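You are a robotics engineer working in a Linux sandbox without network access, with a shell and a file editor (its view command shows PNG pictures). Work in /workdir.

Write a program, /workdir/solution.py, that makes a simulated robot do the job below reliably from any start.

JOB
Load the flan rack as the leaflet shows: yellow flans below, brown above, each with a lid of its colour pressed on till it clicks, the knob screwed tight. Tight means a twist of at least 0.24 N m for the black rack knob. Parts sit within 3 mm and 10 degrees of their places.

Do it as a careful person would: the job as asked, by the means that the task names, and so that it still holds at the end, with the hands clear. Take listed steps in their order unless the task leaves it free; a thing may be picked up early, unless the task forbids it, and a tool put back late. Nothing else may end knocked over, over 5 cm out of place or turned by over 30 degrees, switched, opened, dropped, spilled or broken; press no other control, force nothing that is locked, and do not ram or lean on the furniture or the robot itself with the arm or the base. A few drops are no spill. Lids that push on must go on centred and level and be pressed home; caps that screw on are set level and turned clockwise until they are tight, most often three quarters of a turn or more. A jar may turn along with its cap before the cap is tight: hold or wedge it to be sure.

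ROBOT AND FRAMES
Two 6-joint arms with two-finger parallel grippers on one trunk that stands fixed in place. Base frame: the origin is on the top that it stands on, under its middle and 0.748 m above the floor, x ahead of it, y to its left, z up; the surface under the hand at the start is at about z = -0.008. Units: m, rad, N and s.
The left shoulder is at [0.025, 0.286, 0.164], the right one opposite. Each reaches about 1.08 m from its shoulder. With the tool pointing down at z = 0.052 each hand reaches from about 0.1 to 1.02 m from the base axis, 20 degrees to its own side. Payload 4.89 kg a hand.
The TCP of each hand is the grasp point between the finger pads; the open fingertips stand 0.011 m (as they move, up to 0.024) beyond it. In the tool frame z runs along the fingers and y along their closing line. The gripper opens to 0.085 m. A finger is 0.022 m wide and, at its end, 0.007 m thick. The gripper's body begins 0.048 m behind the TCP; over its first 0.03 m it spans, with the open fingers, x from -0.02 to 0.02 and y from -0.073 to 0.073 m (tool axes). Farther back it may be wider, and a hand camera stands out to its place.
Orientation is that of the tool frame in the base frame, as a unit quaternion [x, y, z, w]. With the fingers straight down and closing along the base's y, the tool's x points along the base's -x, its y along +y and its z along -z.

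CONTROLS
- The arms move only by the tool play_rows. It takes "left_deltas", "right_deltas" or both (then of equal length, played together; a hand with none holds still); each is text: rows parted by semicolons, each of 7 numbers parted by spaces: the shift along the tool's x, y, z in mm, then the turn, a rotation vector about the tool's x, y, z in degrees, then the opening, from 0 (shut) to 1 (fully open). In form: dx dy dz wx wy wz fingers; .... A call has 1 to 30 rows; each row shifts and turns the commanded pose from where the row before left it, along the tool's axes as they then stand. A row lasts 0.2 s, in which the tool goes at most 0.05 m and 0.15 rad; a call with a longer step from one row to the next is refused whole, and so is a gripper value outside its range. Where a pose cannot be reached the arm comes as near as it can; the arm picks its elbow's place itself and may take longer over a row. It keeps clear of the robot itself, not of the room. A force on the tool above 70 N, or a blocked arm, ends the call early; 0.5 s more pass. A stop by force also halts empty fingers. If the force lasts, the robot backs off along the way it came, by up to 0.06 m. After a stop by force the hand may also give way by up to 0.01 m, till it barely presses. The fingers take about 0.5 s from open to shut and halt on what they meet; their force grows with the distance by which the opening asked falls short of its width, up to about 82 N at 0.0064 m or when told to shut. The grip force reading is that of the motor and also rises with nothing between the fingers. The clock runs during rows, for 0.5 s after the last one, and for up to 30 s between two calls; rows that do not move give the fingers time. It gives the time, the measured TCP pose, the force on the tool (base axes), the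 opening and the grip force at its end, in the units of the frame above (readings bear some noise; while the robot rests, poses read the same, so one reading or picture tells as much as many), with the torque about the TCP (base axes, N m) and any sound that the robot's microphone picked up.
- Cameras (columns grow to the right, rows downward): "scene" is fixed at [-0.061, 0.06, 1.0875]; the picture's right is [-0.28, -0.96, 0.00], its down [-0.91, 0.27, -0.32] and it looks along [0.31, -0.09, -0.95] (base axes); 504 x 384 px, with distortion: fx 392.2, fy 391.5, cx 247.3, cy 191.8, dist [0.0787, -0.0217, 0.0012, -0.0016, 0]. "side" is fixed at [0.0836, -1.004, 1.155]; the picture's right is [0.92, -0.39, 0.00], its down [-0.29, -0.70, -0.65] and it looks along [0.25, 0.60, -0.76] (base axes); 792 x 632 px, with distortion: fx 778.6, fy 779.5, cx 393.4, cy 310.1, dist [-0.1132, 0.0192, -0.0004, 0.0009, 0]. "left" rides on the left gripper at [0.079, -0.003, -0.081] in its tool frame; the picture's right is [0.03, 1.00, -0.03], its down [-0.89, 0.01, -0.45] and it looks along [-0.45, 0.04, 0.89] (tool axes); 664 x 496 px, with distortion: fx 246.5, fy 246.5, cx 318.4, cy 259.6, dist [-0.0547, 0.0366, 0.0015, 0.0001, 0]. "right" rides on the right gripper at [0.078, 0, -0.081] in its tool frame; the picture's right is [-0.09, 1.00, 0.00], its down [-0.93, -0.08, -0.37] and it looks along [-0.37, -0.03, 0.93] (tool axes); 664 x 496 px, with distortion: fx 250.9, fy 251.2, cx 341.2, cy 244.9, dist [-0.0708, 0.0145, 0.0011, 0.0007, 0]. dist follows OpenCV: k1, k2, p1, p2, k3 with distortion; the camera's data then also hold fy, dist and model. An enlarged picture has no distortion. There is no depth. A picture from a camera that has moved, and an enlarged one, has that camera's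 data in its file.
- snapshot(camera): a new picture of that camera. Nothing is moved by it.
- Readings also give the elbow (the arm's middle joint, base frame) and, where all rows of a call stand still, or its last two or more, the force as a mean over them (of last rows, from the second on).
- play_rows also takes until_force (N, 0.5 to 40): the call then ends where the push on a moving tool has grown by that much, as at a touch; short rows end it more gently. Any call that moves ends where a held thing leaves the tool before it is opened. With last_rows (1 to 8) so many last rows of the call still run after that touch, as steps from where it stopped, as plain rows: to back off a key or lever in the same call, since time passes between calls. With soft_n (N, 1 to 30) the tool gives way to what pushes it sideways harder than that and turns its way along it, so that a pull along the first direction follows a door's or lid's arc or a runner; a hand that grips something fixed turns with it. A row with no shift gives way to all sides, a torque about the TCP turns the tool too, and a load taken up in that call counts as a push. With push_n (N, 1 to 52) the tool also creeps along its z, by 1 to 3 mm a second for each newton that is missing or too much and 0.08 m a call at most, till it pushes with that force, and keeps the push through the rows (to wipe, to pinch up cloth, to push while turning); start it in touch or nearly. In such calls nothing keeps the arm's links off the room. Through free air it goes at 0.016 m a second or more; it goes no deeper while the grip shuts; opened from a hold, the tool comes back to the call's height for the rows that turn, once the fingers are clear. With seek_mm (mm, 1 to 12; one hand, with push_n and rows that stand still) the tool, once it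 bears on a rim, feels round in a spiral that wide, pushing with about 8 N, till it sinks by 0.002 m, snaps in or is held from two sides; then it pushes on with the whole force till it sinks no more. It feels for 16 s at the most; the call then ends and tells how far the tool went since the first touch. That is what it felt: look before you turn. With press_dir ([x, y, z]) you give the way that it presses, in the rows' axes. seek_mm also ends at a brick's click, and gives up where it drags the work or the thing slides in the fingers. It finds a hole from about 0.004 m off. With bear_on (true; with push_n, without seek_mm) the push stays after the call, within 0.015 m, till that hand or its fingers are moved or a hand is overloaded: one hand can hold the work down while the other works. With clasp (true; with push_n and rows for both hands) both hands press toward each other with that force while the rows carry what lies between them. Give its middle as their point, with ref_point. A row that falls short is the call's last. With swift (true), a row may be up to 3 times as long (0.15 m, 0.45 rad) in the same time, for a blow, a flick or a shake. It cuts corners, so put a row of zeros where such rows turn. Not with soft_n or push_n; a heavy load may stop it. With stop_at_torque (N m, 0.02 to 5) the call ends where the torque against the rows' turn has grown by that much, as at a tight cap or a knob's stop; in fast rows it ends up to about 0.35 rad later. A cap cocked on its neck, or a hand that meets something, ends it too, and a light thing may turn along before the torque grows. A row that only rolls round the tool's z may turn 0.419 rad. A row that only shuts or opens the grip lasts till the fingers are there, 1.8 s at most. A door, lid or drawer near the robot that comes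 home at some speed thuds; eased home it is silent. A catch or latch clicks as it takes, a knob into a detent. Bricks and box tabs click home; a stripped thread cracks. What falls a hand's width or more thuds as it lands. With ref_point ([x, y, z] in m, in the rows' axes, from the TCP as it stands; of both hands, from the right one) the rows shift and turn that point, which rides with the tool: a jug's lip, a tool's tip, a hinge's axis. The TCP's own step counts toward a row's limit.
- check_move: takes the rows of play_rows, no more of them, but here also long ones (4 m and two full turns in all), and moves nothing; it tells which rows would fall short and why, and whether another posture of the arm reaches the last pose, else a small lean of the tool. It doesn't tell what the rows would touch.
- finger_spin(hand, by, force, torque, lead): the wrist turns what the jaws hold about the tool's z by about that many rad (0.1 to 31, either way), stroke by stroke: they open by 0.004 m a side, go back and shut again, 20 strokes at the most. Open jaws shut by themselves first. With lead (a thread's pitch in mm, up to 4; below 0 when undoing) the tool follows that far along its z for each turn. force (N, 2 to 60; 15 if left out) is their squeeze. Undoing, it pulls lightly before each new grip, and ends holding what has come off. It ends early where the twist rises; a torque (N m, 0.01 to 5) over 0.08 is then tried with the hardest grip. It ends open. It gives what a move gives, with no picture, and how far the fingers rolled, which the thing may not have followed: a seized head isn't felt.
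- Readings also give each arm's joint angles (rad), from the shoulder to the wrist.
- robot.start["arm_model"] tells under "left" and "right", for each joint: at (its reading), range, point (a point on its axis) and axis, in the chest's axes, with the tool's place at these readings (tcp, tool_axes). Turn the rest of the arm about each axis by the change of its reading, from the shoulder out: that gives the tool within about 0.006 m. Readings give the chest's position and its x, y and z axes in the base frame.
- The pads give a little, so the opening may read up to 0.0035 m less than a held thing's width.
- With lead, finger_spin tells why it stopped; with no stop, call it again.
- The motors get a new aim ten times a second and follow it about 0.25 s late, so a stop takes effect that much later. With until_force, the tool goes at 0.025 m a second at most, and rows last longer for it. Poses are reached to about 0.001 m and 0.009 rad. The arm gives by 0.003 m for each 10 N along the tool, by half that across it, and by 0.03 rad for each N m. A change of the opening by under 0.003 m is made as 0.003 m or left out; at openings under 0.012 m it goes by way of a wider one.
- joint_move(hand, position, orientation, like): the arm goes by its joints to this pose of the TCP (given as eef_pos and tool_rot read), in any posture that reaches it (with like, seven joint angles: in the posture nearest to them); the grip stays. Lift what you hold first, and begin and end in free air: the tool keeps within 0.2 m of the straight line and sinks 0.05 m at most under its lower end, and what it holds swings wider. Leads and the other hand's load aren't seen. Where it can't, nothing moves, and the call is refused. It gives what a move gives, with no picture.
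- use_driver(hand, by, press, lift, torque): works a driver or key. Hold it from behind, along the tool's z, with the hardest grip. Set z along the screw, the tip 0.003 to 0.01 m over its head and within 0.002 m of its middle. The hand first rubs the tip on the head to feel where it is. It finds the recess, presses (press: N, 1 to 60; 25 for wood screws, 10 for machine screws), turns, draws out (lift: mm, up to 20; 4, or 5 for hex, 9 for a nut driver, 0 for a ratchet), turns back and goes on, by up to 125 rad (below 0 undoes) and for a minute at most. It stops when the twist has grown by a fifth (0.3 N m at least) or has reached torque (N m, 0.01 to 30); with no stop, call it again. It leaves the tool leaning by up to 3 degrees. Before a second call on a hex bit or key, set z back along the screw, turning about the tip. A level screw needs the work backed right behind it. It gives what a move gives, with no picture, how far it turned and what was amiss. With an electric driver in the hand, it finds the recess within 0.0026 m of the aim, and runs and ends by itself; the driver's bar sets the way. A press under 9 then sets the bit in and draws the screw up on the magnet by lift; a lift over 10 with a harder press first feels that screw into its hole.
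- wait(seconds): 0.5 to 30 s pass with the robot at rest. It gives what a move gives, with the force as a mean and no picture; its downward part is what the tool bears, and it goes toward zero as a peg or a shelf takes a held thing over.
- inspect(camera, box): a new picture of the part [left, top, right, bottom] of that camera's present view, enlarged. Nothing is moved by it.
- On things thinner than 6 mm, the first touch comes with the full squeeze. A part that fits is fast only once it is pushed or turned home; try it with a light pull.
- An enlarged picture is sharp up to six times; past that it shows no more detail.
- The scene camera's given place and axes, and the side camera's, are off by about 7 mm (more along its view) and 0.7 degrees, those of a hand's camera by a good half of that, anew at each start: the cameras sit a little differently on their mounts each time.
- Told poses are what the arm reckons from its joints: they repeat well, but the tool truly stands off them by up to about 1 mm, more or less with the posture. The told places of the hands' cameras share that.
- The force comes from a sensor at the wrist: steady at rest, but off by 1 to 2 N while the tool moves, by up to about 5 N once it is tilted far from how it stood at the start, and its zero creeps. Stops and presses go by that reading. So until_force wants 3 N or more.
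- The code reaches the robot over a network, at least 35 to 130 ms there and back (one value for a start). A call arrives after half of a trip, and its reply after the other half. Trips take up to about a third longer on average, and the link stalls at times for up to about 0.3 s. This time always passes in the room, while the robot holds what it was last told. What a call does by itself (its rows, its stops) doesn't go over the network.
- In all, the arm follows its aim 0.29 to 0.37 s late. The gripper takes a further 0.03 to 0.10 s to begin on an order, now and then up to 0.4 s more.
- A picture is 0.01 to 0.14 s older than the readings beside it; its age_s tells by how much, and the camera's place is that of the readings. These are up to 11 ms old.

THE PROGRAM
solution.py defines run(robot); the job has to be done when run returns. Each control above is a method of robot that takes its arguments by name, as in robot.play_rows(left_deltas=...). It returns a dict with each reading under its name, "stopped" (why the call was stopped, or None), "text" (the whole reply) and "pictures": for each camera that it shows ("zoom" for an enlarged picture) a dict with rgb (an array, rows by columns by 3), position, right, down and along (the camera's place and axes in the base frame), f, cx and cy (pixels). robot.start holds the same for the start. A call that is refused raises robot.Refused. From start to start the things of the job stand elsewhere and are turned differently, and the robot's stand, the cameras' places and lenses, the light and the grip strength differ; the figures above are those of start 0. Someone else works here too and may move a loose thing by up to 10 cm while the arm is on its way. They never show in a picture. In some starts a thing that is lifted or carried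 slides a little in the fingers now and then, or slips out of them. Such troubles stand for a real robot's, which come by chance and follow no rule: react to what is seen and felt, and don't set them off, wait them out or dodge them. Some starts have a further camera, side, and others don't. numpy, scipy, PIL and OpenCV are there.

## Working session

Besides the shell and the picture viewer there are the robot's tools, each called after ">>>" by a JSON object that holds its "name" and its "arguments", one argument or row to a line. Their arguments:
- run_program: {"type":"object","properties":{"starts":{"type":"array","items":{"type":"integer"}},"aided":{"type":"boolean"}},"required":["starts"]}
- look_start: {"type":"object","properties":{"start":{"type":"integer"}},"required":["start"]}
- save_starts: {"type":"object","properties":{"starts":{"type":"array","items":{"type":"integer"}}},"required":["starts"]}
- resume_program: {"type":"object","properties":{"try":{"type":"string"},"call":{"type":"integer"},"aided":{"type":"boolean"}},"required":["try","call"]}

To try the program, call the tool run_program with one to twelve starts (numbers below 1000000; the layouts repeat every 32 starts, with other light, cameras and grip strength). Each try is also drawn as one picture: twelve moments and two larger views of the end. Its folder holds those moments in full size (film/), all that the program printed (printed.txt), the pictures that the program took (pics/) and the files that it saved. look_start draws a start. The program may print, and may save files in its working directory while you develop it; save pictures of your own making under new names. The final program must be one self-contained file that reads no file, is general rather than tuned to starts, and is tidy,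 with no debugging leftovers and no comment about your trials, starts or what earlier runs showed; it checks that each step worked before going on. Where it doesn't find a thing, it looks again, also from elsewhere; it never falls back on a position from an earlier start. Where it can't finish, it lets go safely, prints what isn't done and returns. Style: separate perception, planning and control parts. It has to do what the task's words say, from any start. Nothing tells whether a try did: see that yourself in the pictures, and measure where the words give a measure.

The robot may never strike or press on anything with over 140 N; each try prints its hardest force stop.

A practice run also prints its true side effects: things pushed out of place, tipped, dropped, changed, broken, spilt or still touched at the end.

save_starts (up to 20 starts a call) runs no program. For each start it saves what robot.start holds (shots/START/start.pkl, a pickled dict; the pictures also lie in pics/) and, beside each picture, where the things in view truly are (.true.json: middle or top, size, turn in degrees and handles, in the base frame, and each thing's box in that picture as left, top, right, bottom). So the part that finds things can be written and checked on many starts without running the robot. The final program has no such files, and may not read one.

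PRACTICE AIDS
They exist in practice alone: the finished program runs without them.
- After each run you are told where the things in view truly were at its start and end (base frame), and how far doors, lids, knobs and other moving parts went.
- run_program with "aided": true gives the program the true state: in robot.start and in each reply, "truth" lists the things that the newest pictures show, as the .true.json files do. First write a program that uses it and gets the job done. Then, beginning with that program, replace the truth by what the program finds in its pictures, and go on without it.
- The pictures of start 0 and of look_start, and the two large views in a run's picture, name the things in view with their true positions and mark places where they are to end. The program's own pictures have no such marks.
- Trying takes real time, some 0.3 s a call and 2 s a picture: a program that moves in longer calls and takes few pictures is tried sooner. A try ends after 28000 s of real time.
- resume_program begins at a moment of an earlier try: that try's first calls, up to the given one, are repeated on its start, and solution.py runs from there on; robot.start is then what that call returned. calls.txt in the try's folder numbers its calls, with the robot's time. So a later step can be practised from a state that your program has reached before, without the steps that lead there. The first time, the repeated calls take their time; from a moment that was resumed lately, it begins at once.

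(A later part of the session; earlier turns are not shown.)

>>> {"name": "resume_program", "arguments": {
  "try": "042_start2026",
  "call": 431
}}

```text
start 2026: the program crashed; ended at 876 s after 1 calls; force stops 0; side effects: none; picture: runs/045_start2026/film.png
truly, at the start (base frame, m): rack foot middle [0.285, 0.033, 0.071], turned -94.0 degrees; three-cup tier middle [0.531, 0.269, 0.025], turned -86.0 degrees; three-cup tier middle [0.485, -0.31, 0.025], turned -139.0 degrees; egg flan middle [0.287, 0.281, 0.025], turned 134.0 degrees; egg flan middle [0.241, 0.186, 0.025], turned -97.0 degrees; egg flan middle [0.304, 0.337, 0.025], turned -91.0 degrees; coffee flan middle [0.364, 0.175, 0.025], turned -95.0 degrees; coffee flan middle [0.377, 0.235, 0.025], turned 1.0 degrees; coffee flan middle [0.375, 0.312, 0.025], turned 133.0 degrees; spoked lid guard middle [0.443, 0.049, 0.007], turned -97.0 degrees; yellow flan lid middle [0.178, -0.295, 0.01], turned -63.0 degrees; yellow flan lid middle [0.207, -0.211, 0.01], turned 144.0 degrees; yellow flan lid middle [0.201, -0.128, 0.01], turned -117.0 degrees; brown flan lid middle [0.276, -0.263, 0.01], turned -89.0 degrees; brown flan lid middle [0.242, -0.346, 0.01], turned -101.0 degrees; brown flan lid middle [0.307, -0.131, 0.014], turned -112.0 degrees
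truly, at the end (base frame, m): rack foot middle [0.286, 0.035, 0.071], turned -94.0 degrees; three-cup tier middle [0.297, 0.035, 0.036], turned -92.0 degrees; three-cup tier middle [0.297, 0.034, 0.089], turned -95.0 degrees; egg flan middle [0.264, -0.001, 0.034], turned 133.0 degrees; egg flan middle [0.33, 0.033, 0.034], turned -9.0 degrees; egg flan middle [0.267, 0.074, 0.034], turned 28.0 degrees; coffee flan middle [0.261, 0.0, 0.086], turned -95.0 degrees; coffee flan middle [0.268, 0.074, 0.086], turned -81.0 degrees; coffee flan middle [0.329, 0.031, 0.086], turned 129.0 degrees; spoked lid guard middle [0.287, 0.035, 0.123], turned -76.0 degrees; yellow flan lid middle [0.33, 0.033, 0.052], turned -64.0 degrees; yellow flan lid middle [0.267, 0.074, 0.052], turned -137.0 degrees; yellow flan lid middle [0.264, -0.001, 0.052], turned 158.0 degrees; brown flan lid middle [0.329, 0.031, 0.105], turned -92.0 degrees; brown flan lid middle [0.261, 0.0, 0.105], turned -107.0 degrees; brown flan lid middle [0.268, 0.074, 0.105], turned -153.0 degrees
Traceback (most recent call last):
  File "solution.py", line 1952, in run
    arm = Arm(R(), 'right'); np.set_printoptions(precision=2, suppress=True)
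  File "solution.py", line 1456, in __init__
    self.read(robot.start)
    ~~~~~~~~~^^^^^^^^^^^^^
  File "solution.py", line 1463, in read
    self.pose = Pose(own["eef_pos"], Rotation.from_quat(own["tool_rot"]).as_matrix())
                     ~~~^^^^^^^^^^^
KeyError: 'eef_pos'
```

```bash
cd /workdir && python dev/build.py && md5sum solution.py && wc -l src/*.py && cat dev/x20.py && cat src/e_job.py
```

```text
3b1df11eedb2a3255288ac9f98424e58  solution.py
  342 src/a_geometry.py
  703 src/b_perception.py
  396 src/c_planning.py
   89 src/d_control.py
  416 src/e_job.py
 1946 total

def run(robot):
    class R:
        start = robot.snapshot(camera='right')
        def __getattr__(s, k): return getattr(robot, k)
    arm = Arm(R(), 'right'); np.set_printoptions(precision=2, suppress=True)
    post = np.array([0.286, 0.035, 0.1175]); a = -64 * DEG
    hand = Pose(post + heading(a) * 46 * MM + UP * tip_reach(0), hand_rotation(a + np.pi))
    arm.opening = 0
    arm.follow([*between(arm.aim, hand.raised(0.12)), hand.raised(0.12)]); robot.snapshot(camera='right')
    arm.go(hand.raised(12 * MM)); print(arm.go(hand.raised(-5 * MM), 1 * MM, until_force=3), arm.pose.p - hand.p, arm.force)
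    arm.follow([arm.aim] * 8, push_n=5); print('pressed', (arm.pose.p - hand.p) / MM, arm.force); robot.snapshot(camera='right')
    for k in range(6):
        arm.follow([arm.aim.turned(-UP * t * DEG, post) for t in (1, 2, 3)], push_n=5); print(k, (arm.pose.p - hand.p) / MM, arm.force)
    robot.snapshot(camera='right')
    arm.go(arm.aim.raised(0.1)); robot.snapshot(camera='right')


# ======================================================================================
# The job: the leaflet's steps, each checked before the next
# ======================================================================================

LEAFLET = [("tier", "", 1), ("flan", "yellow", 3), ("lid", "yellow", 3),
           ("tier", "", 2), ("flan", "brown", 3), ("lid", "brown", 3), ("guard", "", 1), ("knob", "", 1)]

# The right camera's place and the hand's yaw and tilt for looking round; the left arm mirrors them.
SURVEY = [(0.33, -0.30, 0.40, 0, 10), (0.40, -0.32, 0.38, 90, 20), (0.42, -0.20, 0.36, 165, 10),
          (0.22, -0.13, 0.31, 20, -10), (0.34, -0.04, 0.36, -80, 20)]
SECOND_LOOK = np.array([0.0, 0.04, -0.03])

LID_PRESSES = (20, 32, 42, 52)
PROBING_SPREAD = 1.3 * MM
KNOB_SQUEEZES = np.array([4.2, 7.0]) * MM
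HOLDING_FORCE, TESTING_PULL, ARM_GIVE = 30, 4, 0.3 * MM
TIGHT_TWIST, THREAD_DRAG, AMPLE_TWIST = 0.24, 0.1, 0.47
MOST_SETBACKS, MOST_IN_A_ROW = 24, 7


class Job:
    def __init__(self, robot):
        self.robot, self.scene = robot, Scene()
        self.arms = {side: Arm(robot, side) for side in MIRROR}
        self.planner = Planner(self.scene)
        self.calibrated, self.vain_surveys = False, 0
        self.troubles = (Setback, robot.Refused, ArithmeticError, ValueError, cv2.error)

    def run(self):
        progress = []
        while len(progress) < MOST_SETBACKS and progress.count(len(self.scene.rack)) < MOST_IN_A_ROW:
            try:
                for arm in self.arms.values():
                    self.put_aside(arm)
                self.survey()
                self.assemble()
                break
            except self.troubles as trouble:
                print(f"Setback: {trouble}")
                progress.append(len(self.scene.rack))
        self.withdraw()
        undone = [f"{colour} {kind} not on the rack".strip() for kind, colour in self.steps_left()]
        undone += [f"{thing} not fastened" for thing in self.unfastened()]
        print("Not done: " + "; ".join(undone) if undone else "The rack is loaded and the knob is tight.")

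    def steps_left(self):
        return [(kind, colour) for kind, colour, count in LEAFLET if len(self.scene.on_rack(kind, colour)) < count]

    def unfastened(self):
        return [thing for thing in self.scene.rack if thing.kind in ("lid", "knob") and not thing.fastened]

    def assemble(self):
        self.fasten()
        while self.steps_left():
            self.put_on_rack(self.fetch(*self.steps_left()[0]))
            self.fasten()

    def fasten(self):
        for thing in self.unfastened():
            (self.press_lid if thing.kind == "lid" else self.screw_knob)(thing)
            thing.fastened = True

    # ---- moving about

    def travel(self, arm, goal, opening=None, then=()):
        """Takes a hand to a pose in free air, from which the further poses must be in reach too."""
        opening = arm.opening if opening is None else opening
        swept = hand_boxes(max(opening, arm.width), min(opening, arm.width))
        path = Room(self.scene, arm.side).route(arm.aim, goal, swept, arm.load)
        if not path or not arm.can_follow([*path, *then]):
            self.planner.failed += then
            raise Setback(f"the {arm.side} arm finds no clear way")
        arm.opening = opening
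        if arm.follow(path) or not arm.pose.near(goal, 5 * MM, 3 * DEG):
            raise Setback(f"the {arm.side} arm was held up on its way")

    def park(self, arm):
        if not arm.pose.near(parking_pose(arm.side), 10 * MM, 5 * DEG):
            self.travel(arm, parking_pose(arm.side))

    def make_way(self, arm):
        for other in self.arms.values():
            if other is not arm:
                self.park(other)

    def withdraw(self):
        for step, arm in product((self.put_aside, self.set_down, self.park), self.arms.values()):
            try:
                step(arm)
            except self.troubles as trouble:
                print(f"While withdrawing: {trouble}")

    # ---- looking round

    def survey(self):
        if not self.scene.walls:
            for arm in self.arms.values():
                arm.go(arm.aim.shifted([min(PARKING[0] - arm.aim.p[0], 0), 0, 0]))
        views = {side: self.look_round(arm) for side, arm in self.arms.items()}
        self.vain_surveys += 1
        if not self.calibrated:
            found = {side: calibrate(views[side], np.array([0.33, -0.14, 0]) * MIRROR[side]) for side in views}
            self.scene.table, self.calibrated = np.mean([table for _, table in found.values()]), True
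            for side, (error, table) in found.items():
                arm = self.arms[side]
                arm.mount_error = error.shifted(arm.mount.R[2] * (table - self.scene.table))
        views = [view.remounted(self.arms[side].mount_error) for side in views for view in views[side]]
        self.scene.loose = []
        self.scene.find_fixtures(views)
        self.scene.find_rack(views)
        close_views = self.look_at_rack(self.arms["left"])
        self.scene.measure_rack(close_views)
        self.scene.find_parts(views)
        for kind, colour in self.steps_left()[:1]:
            self.scene.find_overturned(views, kind)
            self.scene.find_in_seats(close_views, kind, colour)
            self.scene.find_astray(close_views, kind, colour)

    def look_round(self, arm):
        """Views of this arm's half of the table; after a survey that led to nothing, from elsewhere."""
        self.make_way(arm)
        views = []
        for *place, yaw, tilt in SURVEY:
            eye = (place + SECOND_LOOK * (self.vain_surveys % 2)) * MIRROR[arm.side]
            rotation = hand_rotation(yaw * DEG * MIRROR[arm.side][1], tilt * DEG)
            self.travel(arm, Pose(eye - rotation @ arm.mount.p, rotation), FULL_OPENING)
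            views.append(arm.look())
        return views

    def look_at_rack(self, arm):
        self.make_way(arm)
        views = []
        for pose in self.planner.viewpoints(arm.side, arm.mount):
            self.travel(arm, pose, FULL_OPENING)
            views.append(arm.look(*self.scene.rack))
        return views

    # ---- taking and placing parts

    def fetch(self, kind, colour):
        """Takes a part into a hand and returns that arm; an overturned one is stood up a quarter turn at a time."""
        for _ in range(6):
            arm, thing = self.choose(kind, colour)
            self.pick(arm, thing)
            if not thing.overturned:
                return arm
            self.put_aside(arm)
            if kind == "lid":
                self.survey()
        raise Setback(f"the {thing} cannot be stood up")

    def choose(self, kind, colour):
        """The arm and the part to take next: one astray on the rack, else an awkward one while many seats are open."""
        options = []
        for thing in self.scene.loose:
            arms = [arm for arm in self.arms.values() if (thing.kind, thing.colour) == (kind, colour)
                    and (thing.pose.p * MIRROR[arm.side])[1] < SHARED_REACH]
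            grasps = [(grasp, arm) for arm in arms if (grasp := self.planner.grasping(arm.side, thing, arm.aim))]
            if grasps:
                grasp, arm = min(grasps, key=lambda option: option[0].cost)
                astray = self.scene.from_post(thing.centre) < self.scene.foot.radius
                options.append((grasp.cost + 12 * grasp.hand.lean - 100 * astray, arm, thing))
        if not options:
            raise Setback(f"no {colour} {kind} is in sight and in reach".replace("  ", " "))
        return min(options, key=lambda option: option[0])[1:]

    def close_in(self, arm, thing):
        """Brings the hand before the thing, planning anew while that turns out to lie elsewhere.

        Returns the approach, the hand's pose in the thing's frame, and the last view.
        """
        view = None
        for allowance in (1, 2, 4, 6):
            expected, grasp = thing.pose, self.planner.grasping(arm.side, thing, arm.aim)
            if not grasp:
                break
            if not (view and grasp.lookout.near(arm.aim, 8 * MM, 12 * DEG)):
                self.travel(arm, grasp.lookout, grasp.opening, [grasp.hand])
                self.scene.check_around(thing.pose.p, arm.look())
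                view = arm.look(thing)
                self.scene.follow(thing, view)
            if thing.pose.near(expected, allowance * MM, 2 * allowance * DEG) and grasp.clearance > -1.5 * MM:
                return grasp, expected.inverse() @ grasp.hand, view
        raise Setback(f"the fingers have no room round the {thing}")

    def pick(self, arm, thing):
        self.make_way(arm)
        grasp, hold, view = self.close_in(arm, thing)
        arm.opening = grasp.opening
        arm.go(grasp.entry)
        if arm.go(grasp.hand, 5 * MM, until_force=5):
            self.give_up(arm, grasp, f"the fingers met something on the way to the {thing}")
        with suppress(Setback):  # If it cannot be seen from so close, the jaws will tell whether it is there.
            self.scene.follow(thing, arm.look(thing), earlier=[view])
        if not arm.pose.near(thing.pose @ hold, 12 * MM, 20 * DEG):
            self.give_up(arm, grasp, f"the {thing} does not lie between the fingers")
        if not arm.pose.near(thing.pose @ hold, 1.5 * MM, 3 * DEG):
            arm.go(thing.pose @ hold, 2 * MM, until_force=5)
        handling = HANDLING[thing.kind]
        width = handling.width * thing.scale * MM
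        arm.set_opening(width - handling.squeeze * MM)
        if abs(arm.width - width) > 2 * MM:
            arm.set_opening(grasp.opening)
            self.give_up(arm, grasp, f"the jaws did not close on the {thing} alone")
        self.scene.loose.remove(thing)
        arm.load, self.vain_surveys = thing.at(arm.pose.inverse() @ thing.pose), 0
        arm.go(arm.aim.raised(15 * MM), 8 * MM)

    def give_up(self, arm, approach, reason):
        self.planner.failed.append(approach.hand)
        arm.go(approach.lookout)
        raise Setback(reason)

    def line_up(self, arm):
        """Brings the load over its seat and sees how it lies in the hand and where the seat is."""
        scene, seen = self.scene, False
        for _ in range(4):
            place = self.planner.placing(Room(scene, arm.side), arm.load, seats(scene, arm.load), arm.aim)
            if not place:
                break
            if seen and place.lookout.near(arm.aim, 10 * MM, 12 * DEG):
                return place
            self.travel(arm, place.lookout, then=[place.hand])
            thing = arm.load.at(arm.pose @ arm.load.pose)
            seat = (place.hand @ arm.load.pose).p
            support = min(scene.rack, key=lambda other: other.distances([seat - UP * 3 * MM])[0])
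            view, seen = arm.look(thing, support, scene.rack[-1]), True
            thing = locate_held(thing, view, scene.rack)
            arm.load.pose = arm.pose.inverse() @ thing.pose
            if thing.score < scene.LEAST_SCORE:
                raise Setback(f"the {thing} has shifted in the fingers")
            scene.follow_rack([view], [thing])
            if thing.kind == "lid":
                scene.follow_flan(support, view, [thing])
        raise Setback(f"the {arm.load} cannot go onto the rack as it is held")

    def lower(self, arm, place):
        """Lowers the load till it bears; returns how far it stands over its seat."""
        touch = HANDLING[arm.load.kind].touch
        below = arm.aim.raised(place.hand.p[2] - 5 * MM - arm.aim.p[2])
        arm.go(below, touch * MM / 2, until_force=touch, soft_n=max(touch / 5, 1))
        return arm.pose.p[2] - place.hand.p[2]

    def set_in(self, arm, place, allowance):
        """Lowers the load into its seat, else a little to each side in turn; tells whether it went in."""
        if arm.go(place.entry, until_force=8):
            return False
        free_force = arm.force[2]
        offsets = list(heading(np.array([*THIRDS, *THIRDS + 60 * DEG])) * (PROBING_SPREAD + allowance))
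        while self.lower(arm, place) > HANDLING[arm.load.kind].tolerance * MM + allowance and not arm.clicked:
            if not offsets:
                return False
            lifted = arm.aim.raised(3 * MM)
            beside = place.hand.shifted(offsets.pop()).raised(lifted.p[2] - place.hand.p[2])
            arm.follow([lifted, lifted, beside, beside])
        if arm.load.kind == "guard":
            self.straighten_guard(arm, place)
        return arm.load.kind != "knob" or self.start_thread(arm, free_force)

    def straighten_guard(self, arm, place):
        """The guard may have turned in the fingers, and the round stud does not set it right."""
        seat, guard = place.hand @ arm.load.pose, arm.load.at(arm.pose @ arm.load.pose)
        guard = locate(guard, seat.p[2:], [arm.look(guard)], self.scene.rack)
        twist = wrap(seat.yaw - guard.pose.yaw, guard.shape.period)
        if guard.score > self.scene.LEAST_SCORE and abs(twist) > 2 * DEG:
            arm.load.pose = arm.pose.inverse() @ guard.pose
            lifted = arm.aim.raised(3 * MM)
            arm.follow([lifted, *between(lifted, lifted.turned(UP * twist, seat.p))], soft_n=1)
            self.lower(arm, place)

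    def put_on_rack(self, arm):
        arm.clicked = False
        for allowance in (0, 0.7 * MM, 1.5 * MM):
            place = self.line_up(arm)
            if self.set_in(arm, place, allowance):
                break
            arm.go(arm.aim.raised(max(place.entry.p[2] - arm.aim.p[2], 10 * MM)), 5 * MM, soft_n=2)
        else:
            self.planner.failed.append(place.hand)
            raise Setback(f"the {arm.load} does not go into its seat")
        thing = arm.release(place.opening)
        thing.fastened = thing.kind == "lid" and arm.clicked
        self.scene.loose.append(thing)
        arm.go(arm.aim.raised(50 * MM))
        if not thing.fastened:
            view = arm.look(thing, *self.scene.rack[-2:])
            self.scene.follow_rack([view], [thing])
            self.scene.follow(thing, view)
        if not self.scene.adopt(thing):
            raise Setback(f"the {thing} does not sit in its seat")

    def put_aside(self, arm):
        """Sets down in a free spot whatever the hand holds."""
        if arm.load:
            place = self.planner.setting_aside(arm.side, arm.load, arm.aim)
            if not place:
                raise Setback(f"there is no room to put the {arm.load} down")
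            self.travel(arm, place.entry.raised(20 * MM), then=[place.hand])
            self.set_down(arm, arm.aim.p[2] - place.hand.p[2] + 4 * MM)

    def set_down(self, arm, at_most=np.inf):
        """Lowers whatever the hand holds till it bears, and lets go."""
        if arm.load:
            drop = min(arm.load.at(arm.aim @ arm.load.pose).bottom - self.scene.table + 10 * MM, at_most)
            arm.go(arm.aim.raised(-drop), 2 * MM, until_force=HANDLING[arm.load.kind].touch)
            self.scene.loose.append(arm.release(arm.width + 12 * MM))

    # ---- fastening

    def handiest(self, plan, thing):
        """The arm that gets at a thing on the rack best, and its approach; the other one makes way."""
        options = [(arm, approach) for arm in self.arms.values() if (approach := plan(arm.side, thing, arm.aim))]
        if not options:
            raise Setback(f"neither hand gets at the {thing}")
        arm, approach = min(options, key=lambda option: option[1].cost)
        self.make_way(arm)
        return arm, approach

    def press_lid(self, lid):
        """Presses the lid's middle with the shut fingers, harder each time, till it has clicked."""
        arm, press = self.handiest(self.planner.pressing, lid)
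        arm.clicked = False
        self.travel(arm, press.entry, press.opening, [press.hand])
        arm.go(press.hand.raised(-5 * MM), 3 * MM, until_force=4)
        for force in LID_PRESSES:
            if not arm.clicked:
                arm.follow([arm.aim] * 12, push_n=force)
        arm.go(arm.aim.raised(40 * MM))
        if not arm.clicked:
            self.scene.rack.remove(lid)
            self.scene.loose.append(lid)
            self.pick(arm, lid)
            raise Setback(f"the {lid} did not click")

    def turn_knob(self, arm, angle, step, **options):
        rolls = np.arange(step, angle + step / 2, step)
        return arm.follow([arm.aim @ Pose.upright((0, 0, 0), roll) for roll in rolls], **options)

    def start_thread(self, arm, free_force):
        """Gives the held knob a first turn and eases it up; the thread has taken it if the rack begins to pull."""
        self.turn_knob(arm, np.clip(2.8 - arm.roll, 8 * DEG, np.pi), 8 * DEG, push_n=4, soft_n=2)
        arm.aim = arm.pose
        for _ in range(12):
            arm.go(arm.aim.raised(1 * MM))
            if free_force - arm.force[2] > TESTING_PULL:
                arm.go(arm.aim.raised(-1.5 * MM))
                return True
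        return False

    def screw_knob(self, knob):
        guard, = self.scene.on_rack("guard")
        for _ in range(5):
            arm, grasp = self.handiest(self.planner.screwing, knob)
            self.reach_knob(arm, grasp)
            stopped = arm.spin(by=31, force=15, torque=0.05, lead=1.25)
            arm.go(arm.aim.raised(40 * MM))
            views = []
            for roll in (70 * DEG, -50 * DEG):
                self.travel(arm, grasp.entry @ Pose.upright((0, 0, 0), roll))
                views.append(arm.look(knob, guard))
            self.scene.follow_rack(views)
            self.scene.follow_knob(knob, views)
            if stopped and knob.pose.p[2] < guard.top[2] + 3.5 * MM and self.tighten(knob):
                return
        raise Setback("the knob does not get tight")

    def reach_knob(self, arm, grasp):
        self.travel(arm, grasp.entry, grasp.opening, [grasp.hand])
        if arm.go(grasp.hand, 5 * MM, until_force=5):
            self.give_up(arm, grasp, "the fingers met something on the way to the knob")

    def tighten(self, knob):
        """One hand holds the foot down while the other turns the seated knob; tells whether it is tight."""
        holds = [(hold, holder, grasp, arm) for holder, arm in permutations(self.arms.values())
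                 if (hold := self.planner.holding(holder.side, holder.aim))
                 and (grasp := self.planner.screwing(arm.side, knob, arm.aim, hold))]
        if not holds:
            raise Setback("neither hand has room to hold the foot down")
        hold, holder, grasp, arm = min(holds, key=lambda option: option[0].cost)
        self.hold_foot(holder, hold)
        try:
            twist = 0.0
            for squeeze in KNOB_SQUEEZES:
                if twist < AMPLE_TWIST:
                    self.reach_knob(arm, grasp)
                    twist = max(twist, self.twist_knob(arm, knob, squeeze))
            return twist > TIGHT_TWIST + THREAD_DRAG
        finally:
            holder.go(hold.entry.raised(HOLDING_FORCE * ARM_GIVE))
            holder.go(hold.lookout)

    def hold_foot(self, arm, hold):
        self.make_way(arm)
        self.travel(arm, hold.lookout, hold.opening, [hold.hand])
        if arm.go(hold.entry, 5 * MM, until_force=5) or not arm.go(hold.hand.raised(-5 * MM), 2 * MM, until_force=4):
            self.give_up(arm, hold, "the fingers did not come to bear on the foot")
        arm.follow([arm.aim] * 12, push_n=HOLDING_FORCE, press_dir=(-UP @ arm.aim.R).tolist(), bear_on=True)

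    def twist_knob(self, arm, knob, squeeze):
        """Turns the knob in short steps till the twist is ample or no longer rises; returns the twist it held."""
        arm.set_opening(HANDLING["knob"].width * knob.scale * MM - squeeze)
        twists = [0.0] * 3
        for _ in range(14):
            self.turn_knob(arm, 4 * DEG, 4 * DEG / 3)
            twists.append(arm.torque[2])
            if min(twists[-2:]) > AMPLE_TWIST or max(twists[:-3]) > max(*twists[-3:], TIGHT_TWIST):
                break
        arm.set_opening(50 * MM)
        arm.go(arm.aim.raised(40 * MM))
        return sorted(twists)[-2]


def run(robot):
    Job(robot).run()
```

```bash
cd /workdir && cat src/d_control.py && cat src/c_planning.py
```

```text
# ======================================================================================
# Control: one arm with its gripper and camera
# ======================================================================================

MOST_ROWS = 30


class Arm:
    """The load is the thing in the hand, with its pose in the tool frame."""

    def __init__(self, robot, side):
        self.robot, self.side, self.load, self.clicked = robot, side, None, False
        self.read(robot.start)
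        self.aim, self.opening = self.pose, FULL_OPENING
        self.viewfinder = View(robot.start["pictures"][side])
        self.mount, self.mount_error = self.pose.inverse() @ self.viewfinder.told, Pose()

    def read(self, reply):
        own = {key[len(self.side) + 1:]: value for key, value in reply.items() if key.startswith(self.side)}
        self.pose = Pose(own["eef_pos"], Rotation.from_quat(own["tool_rot"]).as_matrix())
        self.force, self.torque = np.array(own["contact_force"]), np.array(own["wrist_torque"])
        self.width, self.roll = own["gripper_width"], own["joint angles"][-1] * MIRROR[self.side][1]
        self.clicked |= "snap" in str(reply.get("heard"))
        return reply["stopped"]

    def rows(self, path):
        steps = [a.inverse() @ b for a, b in zip([self.aim, *path], path)]
        rows = [[*step.p / MM, *turn_vector(step.R) / DEG, self.opening / FULL_OPENING] for step in steps]
        return {f"{self.side}_deltas": "; ".join(" ".join(f"{value:.4f}" for value in row) for row in rows)}

    def can_follow(self, path):
        every = len(path) // MOST_ROWS + 1
        return "fall short" not in self.robot.check_move(**self.rows(path[::-every][::-1]))["text"]

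    def follow(self, path, **options):
        """Plays the poses, one a row, as far as the first stop; returns why it stopped, if it did."""
        for first in range(0, max(len(path) - 1, 1), MOST_ROWS - 1):
            part = path[first:first + MOST_ROWS]
            stopped = self.read(self.robot.play_rows(**self.rows(part), **options))
            self.track(part[-1], stopped)
            if self.load and self.width < self.opening + 1 * MM:
                lost, self.load = self.load, None
                raise Setback(f"the {lost} slipped out of the fingers")
            if stopped:
                return stopped
        return None

    def track(self, aim, stopped):
        """Keeps the reckoning of the commanded pose in step with the readings."""
        if not stopped and np.linalg.norm(self.force) > 6:
            self.aim = aim
        else:
            self.aim = aim.toward(self.pose, 0.3 if aim.near(self.pose, 1.5 * MM, 0.8 * DEG) and not stopped else 1.0)

    def go(self, goal, stride=25 * MM, **options):
        stride = max(stride, self.aim.gap(goal)[0] / (MOST_ROWS - 2))
        return self.follow([*between(self.aim, goal, stride), goal], **options)

    def set_opening(self, opening):
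        self.opening = np.clip(opening, 0, FULL_OPENING)
        self.follow([self.aim])

    def release(self, opening):
        """Lets go; returns the load as it then stands in the room."""
        thing, self.load = self.load.at(self.pose @ self.load.pose), None
        self.set_opening(opening)
        return thing

    def spin(self, **options):
        stopped = self.read(self.robot.finger_spin(hand=self.side, **options))
        self.aim, self.opening = self.pose, min(self.width, FULL_OPENING)
        return stopped

    def look(self, *things):
        """A view from the hand's camera: all that it sees, or enlarged on some things."""
        if things:
            finder = self.viewfinder
            finder.camera = self.pose @ self.mount @ self.mount_error
            pixels = finder.project(np.vstack([thing.surface() for thing in things])).clip(0, finder.size)
            low, high = pixels.min(0), pixels.max(0)
            half = min(((high - low + 40) / finder.size).max(), 1) * finder.size / 2
            middle = np.clip((low + high) / 2, half, finder.size - half)
            box = np.rint([*middle - half, *middle + half]).astype(int).tolist()
            picture = self.robot.inspect(camera=self.side, box=box)["pictures"]["zoom"]
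        else:
            picture = self.robot.snapshot(camera=self.side)["pictures"][self.side]
        return View(picture, self.mount_error, self.pose, self.width)


# ======================================================================================
# Planning: reach, clearance, grasps and routes
# ======================================================================================

UPPER_ARM, FOREARM, WRIST_OFFSET, WRIST_LINK, HAND_LENGTH = 0.425, 0.392, 0.1335, 0.1, 0.242


def posture(side, pose):
    """Joint angles and the places of shoulder, elbow and wrist joints for a pose; None out of reach."""
    mirror = MIRROR[side]
    x_axis, z_axis = pose.R[:, 0] * mirror, pose.R[:, 2] * mirror
    wrist = pose.p * mirror - HAND_LENGTH * z_axis - SHOULDER
    if np.hypot(*wrist[:2]) < WRIST_OFFSET + 0.02:
        return None
    swing = np.arctan2(wrist[1], wrist[0]) - np.arcsin(WRIST_OFFSET / np.hypot(*wrist[:2]))
    ahead, inward = heading(swing), heading(swing + np.pi / 2)
    pitch = np.arctan2(-z_axis @ ahead, -z_axis[2])
    link = np.cos(pitch) * ahead - np.sin(pitch) * UP
    end = wrist - WRIST_LINK * link - WRIST_OFFSET * inward
    cosine = (end @ end - UPPER_ARM ** 2 - FOREARM ** 2) / (2 * UPPER_ARM * FOREARM)
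    if abs(cosine) > 1:
        return None
    bend = np.arccos(cosine)
    lift = np.arctan2(end @ ahead, end[2]) - np.arctan2(FOREARM * np.sin(bend), UPPER_ARM + FOREARM * cosine)
    roll = np.arctan2(np.cross(x_axis, link) @ z_axis, -x_axis @ link)
    angles = np.array([swing, lift, bend, lift + bend - pitch, np.pi / 2 - np.arcsin(z_axis @ inward), roll])
    elbow = UPPER_ARM * (np.sin(lift) * ahead + np.cos(lift) * UP)
    return angles, (np.array([elbow, end, end + WRIST_OFFSET * inward, wrist]) + SHOULDER) * mirror


JOINT_LIMITS = np.array([[-2.0, -1.6, 0.35, -1.05, 0.5, -2.9], [2.0, 1.9, 2.73, 4.65, 2.64, 2.9]])
PARKING, TURNING_PLACE = np.array([0.37, -0.38, 0.28]), np.array([0.35, -0.13, 0.0])
OPEN_HAND = corners(hand_boxes(FULL_OPENING)).reshape(-1, 3)


def parking_pose(side):
    return Pose(PARKING * MIRROR[side], hand_rotation(0))


def segment_distances(points, start, end):
    share = np.clip((points - start) @ (end - start) / np.sum((end - start) ** 2), 0, 1)
    return np.linalg.norm(points - start - share[:, None] * (end - start), axis=1)


def in_reach(side, pose, leeway=0.0):
    """Whether the arm gets there with its hand clear of its own upper arm and base; leeway is in rad."""
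    found = posture(side, pose)
    if found is None or max(*JOINT_LIMITS[0] - found[0], *found[0] - JOINT_LIMITS[1]) > leeway:
        return False
    hand, elbow = pose.outward(OPEN_HAND) * MIRROR[side], found[1][0] * MIRROR[side]
    offset = 0.138 * heading(found[0][0] + np.pi / 2)
    return (segment_distances(hand, SHOULDER + offset, elbow + offset).min() > 0.097 - 0.1 * leeway
            and segment_distances(hand, SHOULDER * [1, 1, 0], SHOULDER).min() > 0.105 - 0.1 * leeway)


def robot_points(side):
    """Points on the camera stand, the plates under the arms and the other arm when it is parked."""
    rings = [circle(55 if z < 100 else 40, z, spacing=15) for z in range(0, 700, 25)]
    rings += [circle(70, z, at=(100, 290, 0), spacing=15) for z in range(90, 700, 25)]
    rings += [circle(75, z, at=PARKING * MIRROR["left"] / MM, spacing=15) for z in range(-20, 320, 25)]
    plates = [line(a * mirror, b * mirror, spacing=4) for mirror in MIRROR.values() for inset in (0, 5, 10, 20)
              for a, b in product([(160 - inset, -320 - inset, 3)], [(-40, -320 - inset, 3), (160 - inset, -520, 3)])]
    return np.vstack(rings + plates)[:, :3] * MM * MIRROR[side]


class Room:
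    """The space in which one arm moves."""

    PADDING = np.array([1.5, 2.5, 4, 1.5, 2.5, 4, 6, 6, 6, 6, 6]) * MM
    JOINT_RADIUS = 0.07
    MARGIN, AMPLE = 12 * MM, 20 * MM

    def __init__(self, scene, side, *ignored):
        self.side, self.table, self.walls = side, scene.table, scene.walls
        self.points = np.vstack([robot_points(side), scene.fixtures, *(t.surface() for t in scene.besides(*ignored))])
        self.tall = self.points[self.points[:, 2] > 0.07]

    def from_walls(self, points):
        return -max((wall.inward(points)[..., 0].max() for wall in self.walls), default=-1)

    def clearance(self, hand, boxes, leeway=0.0):
        """How much room the hand has beyond the padding of its boxes; minus infinity where the arm cannot be."""
        if not in_reach(self.side, hand, leeway):
            return -np.inf
        joints, outline = posture(self.side, hand)[1][1:], hand.outward(corners(boxes))
        if ((outline[..., 2].min(1) - self.PADDING).min() < self.table - 1 * MM or self.from_walls(outline) < 0
                or joints[:, 2].min() < self.table + 0.11 or self.from_walls(joints) < self.JOINT_RADIUS
                or np.linalg.norm(self.tall - joints[:, None], axis=2).min() < self.JOINT_RADIUS):
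            return -np.inf
        local = hand.inward(self.points)
        local = local[np.all((local > boxes[:, 0].min(0) - 0.03) & (local < boxes[:, 1].max(0) + 0.03), 1), None]
        outside = np.maximum(boxes[:, 0] - local, local - boxes[:, 1])
        distances = np.linalg.norm(np.maximum(outside, 0), axis=2) + np.minimum(outside.max(2), 0)
        return (distances - self.PADDING).min(initial=self.AMPLE)

    def space_round(self, thing):
        near = np.linalg.norm(self.points - thing.pose.p, axis=1) < 0.15
        return thing.distances(self.points[near]).min(initial=0.05)

    def swing(self, start, goal, stride):
        """Poses on an arc round the arm's base, turning the way that keeps the wrist in its range."""
        base = SHOULDER * MIRROR[self.side]
        first, last = (np.array([bearing(p), np.hypot(*p[:2]), p[2]]) for p in (start.p - base, goal.p - base))
        change = posture(self.side, goal)[0] - posture(self.side, start)[0]
        twist = (change[0] - change[5]) * MIRROR[self.side][1]
        twist += wrap(Pose(R=goal.R @ start.R.T).yaw - twist)
        untwisted = Pose(R=turn(-UP * twist) @ goal.R)
        length = np.linalg.norm((last - first) * [max(first[1], last[1]), 1, 1])
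        count = int(max(length / stride, (abs(twist) + start.gap(untwisted)[1]) / 0.14)) + 1
        shares = np.arange(1, count + 1) / count
        return [Pose(base + heading(angle) * radius + UP * z,
                     turn(UP * twist * share) @ start.toward(untwisted, share).R)
                for share, (angle, radius, z) in zip(shares, first + np.outer(shares, last - first))]

    def route(self, start, goal, boxes, load=None):
        """A clear way to the goal, by way of the parking place if there is no direct one, or None."""
        for stops in ([start, goal], [start, parking_pose(self.side), goal]):
            legs = [self.crossing(a, b, boxes, load) for a, b in zip(stops, stops[1:])]
            if all(legs):
                return sum(legs, [])
        return None

    def crossing(self, start, goal, boxes, load):
        """The lowest clear way out of the start, across, and in to the goal, or None."""
        stride = (30 if load else 45) * MM

        def leeway(hand):
            return 0.2 * hand.near(start, 0.15, 0.5) * (not in_reach(self.side, start))

        def room_at(hand):
            round_load = self.space_round(load.at(hand @ load.pose)) - 3 * MM if load else np.inf
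            return min(self.clearance(hand, boxes, leeway(hand)), round_load)

        def way_out(pose, height):
            rise = max(height - pose.p[2], 0)
            above, behind = pose.raised(rise), pose.drawn_back(-rise / pose.R[2, 2])
            if all(in_reach(self.side, hand, leeway(hand)) for hand in between(pose, above)):
                return above
            return behind if all(room_at(hand) > 0 for hand in between(pose, behind, 15 * MM)) else None

        def straightened(pose):
            return pose.turned(unit(np.cross(UP, pose.R[:, 2])) * (np.pi - pose.lean), pose.p)

        def drawn_in(pose):
            return pose.shifted([min(0.42 - pose.p[0], 0), 0, 0])

        def at_turning_place(pose):
            base, place = SHOULDER * MIRROR[self.side], TURNING_PLACE * MIRROR[self.side] + UP * pose.p[2]
            return Pose(place, turn(UP * (bearing(place - base) - bearing(pose.p - base))) @ pose.R)

        heights = np.arange(min(start.p[2], goal.p[2], 0.3), 0.36, 0.02)
        detours = [(), (drawn_in,), (at_turning_place,), (drawn_in, at_turning_place), (straightened, drawn_in)]
        for tight, detour, height in [*product([False], detours, heights), *product([True], detours, heights[::-2])]:
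            ends = first, last = way_out(start, height), way_out(goal, height)
            if not (first and last):
                continue
            rooms = np.array([room_at(end) for end in ends])
            if rooms.min() < (-4 * MM if tight else self.MARGIN):
                continue

            def is_clear(hand):
                away = np.array([max(hand.gap(end)[0] - 25 * MM, 0) for end in ends])
                return room_at(hand) > min(self.MARGIN, *(rooms + away / 5)) - 0.5 * MM

            stops = [first, *(stop(first) for stop in detour), *(stop(last) for stop in detour[::-1]), last]
            legs = [(a, b) for a, b in zip(stops, stops[1:]) if not a.near(b, 0.1 * MM, 0.1 * DEG)]
            if all(map(is_clear, stops)) and all(is_clear(hand) for leg in legs for hand in self.swing(*leg, 15 * MM)):
                across = [hand for a, b in legs for hand in (a, *self.swing(a, b, stride))]
                return [*between(start, first, stride), *across, last, *between(last, goal, stride), goal]
        return None


@dataclass
class Handling:
    """How a kind of part is held and set in; lengths in mm, choices with the best first."""
    width: float        # between the jaws
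    squeeze: float      # how far under that width they are told to shut
    heights: tuple      # of the pads' lowest point over the part's underside
    gaps: tuple         # beside it while the jaws are open
    touch: float        # force in N that tells it has met something
    tolerance: float    # how far over its seat it may come to bear at the first try


HANDLING = {"tier": Handling(23.1, 5.5, (24,), (10,), 10, 4.5),
            "flan": Handling(50.0, 3.0, (29, 34), (7, 3.5), 4, 3),
            "lid": Handling(55.0, 4.0, (2.5, 5, 7), (6, 3), 4, 3),
            "guard": Handling(24.0, 3.4, (5.5,), (9,), 6, 4.5),
            "knob": Handling(33.5, 4.5, (13,), (8,), 4, 4.5)}
TILTS = np.array([0, 15, 28, 40, 48]) * DEG
YAWS = np.arange(0, 360, 10) * DEG
LOOKING_DISTANCE = 65 * MM
SHARED_REACH = 0.12  # Each arm takes parts from so far beyond the middle line.
# The hand's tilts against an overturned part: to stand it up, and (with their costs) to lay it on its side or move it.
RAISING_TILT = 54 * DEG
TURNING_TILTS = {-120: 6, -126: 8, 90: 12, -90: 12, 70: 13, -70: 13, 110: 13, -110: 13, 144: 16, 180: 17}
# Leans in degrees and heights in mm at which it is let go on the way. A lid does not stand on its edge: it tips over.
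QUARTER_TURNS = {"flan": [(85, 0)], "knob": [(90, 0)], "lid": [(60, 20), (60, 32), (60, 45)]}


def upright_hold(thing, yaw, tilt, height):
    """The hand round a part from its top, the pads reaching down to a height in mm."""
    rotation, width = hand_rotation(yaw, tilt), HANDLING[thing.kind].width * thing.scale * MM
    pad = UP * height * MM + heading(yaw) * PAD_HALF_WIDTH * (1 - tilt / (45 * DEG))
    return thing.pose @ Pose(pad - rotation @ [-PAD_HALF_WIDTH, 0, tip_reach(width)], rotation)


def turning_hold(thing, yaw, tilt):
    """The hand round the widest place of an overturned part, the pads clear of what that lies on."""
    rotation, width = thing.pose.R @ hand_rotation(yaw, tilt), HANDLING[thing.kind].width * thing.scale * MM
    pad = thing.pose.outward(UP * (thing.height - 6 * MM))
    pad[2] = max(pad[2], thing.bottom + 2.5 * MM + PAD_HALF_WIDTH * np.abs(rotation[2, ::2]).sum()
                 + width / 2 * np.sin(thing.pose.lean) * (thing.pose.lean > 135 * DEG))
    return Pose(pad, rotation).drawn_back(tip_reach(width) - PAD_HALF_WIDTH)


def holds(thing):
    """Yields ways to hold a part: the hand's pose, a cost, and a key shared by holds that set it down alike."""
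    period, heights = thing.shape.period, HANDLING[thing.kind].heights
    for yaw in YAWS:
        if thing.overturned:
            yield from ((upright_hold(thing, yaw, tilt, heights[0]), 0, None) for tilt in (*TILTS[-2:], RAISING_TILT))
            yield from ((turning_hold(thing, yaw, tilt * DEG), cost, None) for tilt, cost in TURNING_TILTS.items())
        else:
            for tilt, (rank, height) in product(TILTS, enumerate(heights)):
                key = (tilt, height, round(wrap(yaw + DEG, period) / DEG) if period else 0)
                yield upright_hold(thing, yaw, tilt, height), 6 * tilt + 2 * rank ** 2, key


def seats(scene, thing):
    """The poses in which the part may go onto the rack next, turned every way that its shape allows."""
    yaws = np.arange(0, 359 * DEG, thing.shape.period) if thing.shape.period else YAWS
    return [Pose.upright(seat.p, yaw + seat.yaw * bool(thing.shape.period))
            for seat, yaw in product(scene.open_seats(thing.kind), yaws)]


@dataclass
class Approach:
    """Where the hand is to be, where it lines up for that, and where it looks from first."""
    hand: Pose
    entry: Pose
    lookout: Pose
    opening: float
    clearance: float
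    cost: float


class Planner:
    """Chooses grasps and ways to set parts down; it shuns hand poses that have failed."""

    def __init__(self, scene):
        self.scene, self.failed = scene, []

    def effort(self, side, hand, now):
        found = posture(side, hand)
        if found is None:
            return np.inf
        return (2 * max(abs(found[0][5]) - 2, 0) + 0.6 * np.sqrt(now.gap(hand)[1])
                + 8 * sum(hand.near(pose, 20 * MM, 25 * DEG) for pose in self.failed))

    def placing(self, room, load, poses, now):
        """The best approach to set the load down in one of the poses, or None."""
        handling, best = HANDLING[load.kind], None
        for gap in handling.gaps:
            opening = (handling.width * load.scale + 2 * gap) * MM
            boxes = hand_boxes(opening)
            for seat in poses:
                hand = seat @ load.pose.inverse()
                on_post = self.scene.from_post(seat.p) < 0.02
                entry = hand.raised(self.scene.post.top[2] + 7 * MM - seat.p[2] if on_post else 13 * MM)
                lookout = entry.drawn_back(LOOKING_DISTANCE)
                effort = self.effort(room.side, hand, now) + min(20 * now.gap(lookout)[0], 1)
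                clearance = np.inf
                for pose in [hand, *between(hand, entry, 20 * MM), *between(entry, lookout, 25 * MM)]:
                    clearance = min(clearance, room.clearance(pose, boxes))
                    cost = effort + 0.6 * max(8 - clearance / MM, 0)
                    if clearance < 0 or best and cost >= best.cost:
                        break
                else:
                    best = Approach(hand, entry, lookout, opening, clearance, cost)
            if best:
                break
        return best

    def grasping(self, side, thing, now):
        """The best approach to take the thing, preferably so that it can go straight onto the rack, or None."""
        handling, room = HANDLING[thing.kind], Room(self.scene, side, thing)
        width = handling.width * thing.scale * MM
        choices = []
        for hand, cost, hold in holds(thing):
            slant, camera_low = abs(hand.R[2, 1]) * thing.overturned, max(-hand.R[2, 0] - 0.6, 0)
            if slant < 0.35:
                cost += self.effort(side, hand, now) + 10 * slant + 25 * camera_low
                choices += [(cost + 1.5 * k, hand, width + 2 * gap * MM, hold) for k, gap in enumerate(handling.gaps)]
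        best, onward = None, {None: 0}
        for cost, hand, opening, hold in sorted(choices, key=lambda choice: choice[0]):
            if best and cost >= best.cost:
                break
            swept, lookout = hand_boxes(opening, width), hand.drawn_back(LOOKING_DISTANCE)
            swept[:, 0, 2] -= LOOKING_DISTANCE
            clearance = room.clearance(hand, swept)
            cost += max(4 - clearance / MM, 0) + 20 * (clearance < 0)
            if cost < (best.cost if best else np.inf) and room.clearance(lookout, hand_boxes(opening)) > 0:
                if hold not in onward:
                    load = thing.at(hand.inverse() @ thing.pose)
                    place = self.placing(room, load, seats(self.scene, thing), hand)
                    onward[hold] = place.cost if place else 15
                if best is None or cost + onward[hold] < best.cost:
                    best = Approach(hand, lookout, lookout, opening, clearance, cost + onward[hold])
        return best

    def free_spots(self, room, thing):
        """Points on the bare table or a tray's floor, in easy reach and well apart, the roomiest first."""
        middle = np.array([0.36, -0.2, 0]) * MIRROR[room.side]
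        points = [self.scene.ground(point) for point in ground_grid(middle, (0.2, 0.26), 0.02).reshape(-1, 3)
                  if np.linalg.norm((point * MIRROR[room.side] - SHOULDER)[:2]) > 0.29
                  and room.from_walls(point) > 0.17 + thing.radius]
        points.sort(key=lambda point: np.linalg.norm(point - middle) / 30 - room.space_round(thing.at(Pose(point))))
        spots = []
        for point in points:
            if all(np.linalg.norm(point - spot) > 0.05 for spot in spots):
                spots.append(point)
        return spots

    def setting_aside(self, side, load, now):
        """The best approach to set the load down in a free spot, as nearly upright as its hold allows, or None."""
        room, stances = Room(self.scene, side), [(0, 0)]
        if load.kind in QUARTER_TURNS:
            stances += [(lean * way, lift) for (lean, lift), way in product(QUARTER_TURNS[load.kind], (1, -1))]
            stances.append((180, 0))
        spots, boxes = self.free_spots(room, load), hand_boxes(70 * MM)
        if not (load.at(now @ load.pose).overturned or self.placing(room, load, seats(self.scene, load), now)):
            spots.sort(key=lambda spot: abs(spot[1]) > SHARED_REACH - 10 * MM)  # The other arm may take it on.
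        level_jaws = Pose.upright((0, 0, 0), np.pi / 2 - bearing(load.pose.R[1]))

        def can_be_raised(thing, lean):
            hand = upright_hold(thing, np.pi * (lean > 0), RAISING_TILT, HANDLING[thing.kind].heights[0])
            hands = [hand, *between(hand, hand.drawn_back(LOOKING_DISTANCE), 25 * MM)]
            return all(room.clearance(hand, boxes, -0.05) > 4 * MM for hand in hands)

        for (lean, lift), first in product(stances, range(0, len(spots), 4)):
            things = [load.resting(spot, yaw, lean * DEG) for spot, yaw in product(spots[first:first + 4], YAWS)]
            poses = [thing.pose.raised(lift * MM) @ level_jaws for thing in things
                     if room.space_round(thing) > (20 if lift else 5) * MM
                     and (lift or lean in (0, 180) or can_be_raised(thing, lean))]
            if place := self.placing(room, load, poses, now):
                return place
        return None

    def descending(self, side, thing, hands, opening, height, now):
        """The best approach straight down from a height to one of the poses at a thing, or None."""
        room, boxes, options = Room(self.scene, side, thing), hand_boxes(opening), []
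        for hand in hands:
            entry, clearance = hand.raised(height), room.clearance(hand.raised(8 * MM), boxes)
            cost = self.effort(side, hand, now) + 20 * now.gap(hand)[0] - clearance / MM
            if np.isfinite(cost) and np.isfinite(room.clearance(entry, boxes)):
                options.append(Approach(hand, entry, entry, opening, clearance, cost))
        return min(options, key=lambda option: option.cost, default=None)

    def pressing(self, side, lid, now):
        """The best approach to touch the middle of the lid with the shut fingertips, or None."""
        hands = [Pose(lid.top + UP * (tip_reach(0) - 1.5 * MM), hand_rotation(yaw)) for yaw in YAWS]
        return self.descending(side, lid, hands, 0.0, 20 * MM, now)

    def screwing(self, side, knob, now, hold=None):
        """The approach to the knob, with the wrist amid its range or the camera away from a holding hand, or None."""
        point = knob.pose.p + UP * 35 * MM
        yaw = bearing(hold.hand.p - point) + 15 * DEG if hold else bearing(point - SHOULDER * MIRROR[side])
        return self.descending(side, knob, [Pose(point, hand_rotation(yaw))], 50 * MM, 40 * MM, now)

    def holding(self, side, now):
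        """The best approach to hold the foot down with the shut fingers, aslant between two cups, or None."""
        foot, options = self.scene.foot, []
        room, boxes = Room(self.scene, side, foot), hand_boxes(0)
        for gap, swerve, tilt in product(foot.pose.yaw + THIRDS + 60 * DEG, (0, -8, 8), (48, 44)):
            rotation = hand_rotation(gap + swerve * DEG, tilt * DEG)
            spot = foot.pose.p + (heading(gap) * 56 + UP * FOOT_TOP) * foot.scale * MM
            hand = Pose(spot - rotation @ [-PAD_HALF_WIDTH, 0, tip_reach(0)], rotation)
            entry = hand.raised(7 * MM)
            lookout = entry.drawn_back(LOOKING_DISTANCE)
            clearance = min(room.clearance(pose, boxes) for pose in [hand, entry, *between(entry, lookout, 25 * MM)])
            from_own_side = -(heading(gap) * MIRROR[side])[1]
            cost = self.effort(side, hand, now) - 6 * from_own_side - clearance / MM + 0.2 * (abs(swerve) - tilt)
            if clearance > 0 and from_own_side > -0.3:
                options.append(Approach(hand, entry, lookout, 0.0, clearance, cost))
        return min(options, key=lambda option: option.cost, default=None)

    def viewpoints(self, side, mount):
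        """Hand poses from which its camera looks at the rack from all round."""
        room, boxes, poses = Room(self.scene, side), hand_boxes(FULL_OPENING), []
        for yaw in np.arange(-60, 211, 54) * DEG * MIRROR[side][1]:
            rotation = hand_rotation(yaw, -20 * DEG)
            eye = self.scene.foot.pose.p + UP * 0.085 - 0.26 * unit(rotation @ mount.R @ [0, -0.25, 1])
            poses.append(Pose(eye - rotation @ mount.p, rotation))
        return [pose for pose in poses if room.clearance(pose, boxes) > 15 * MM]
```

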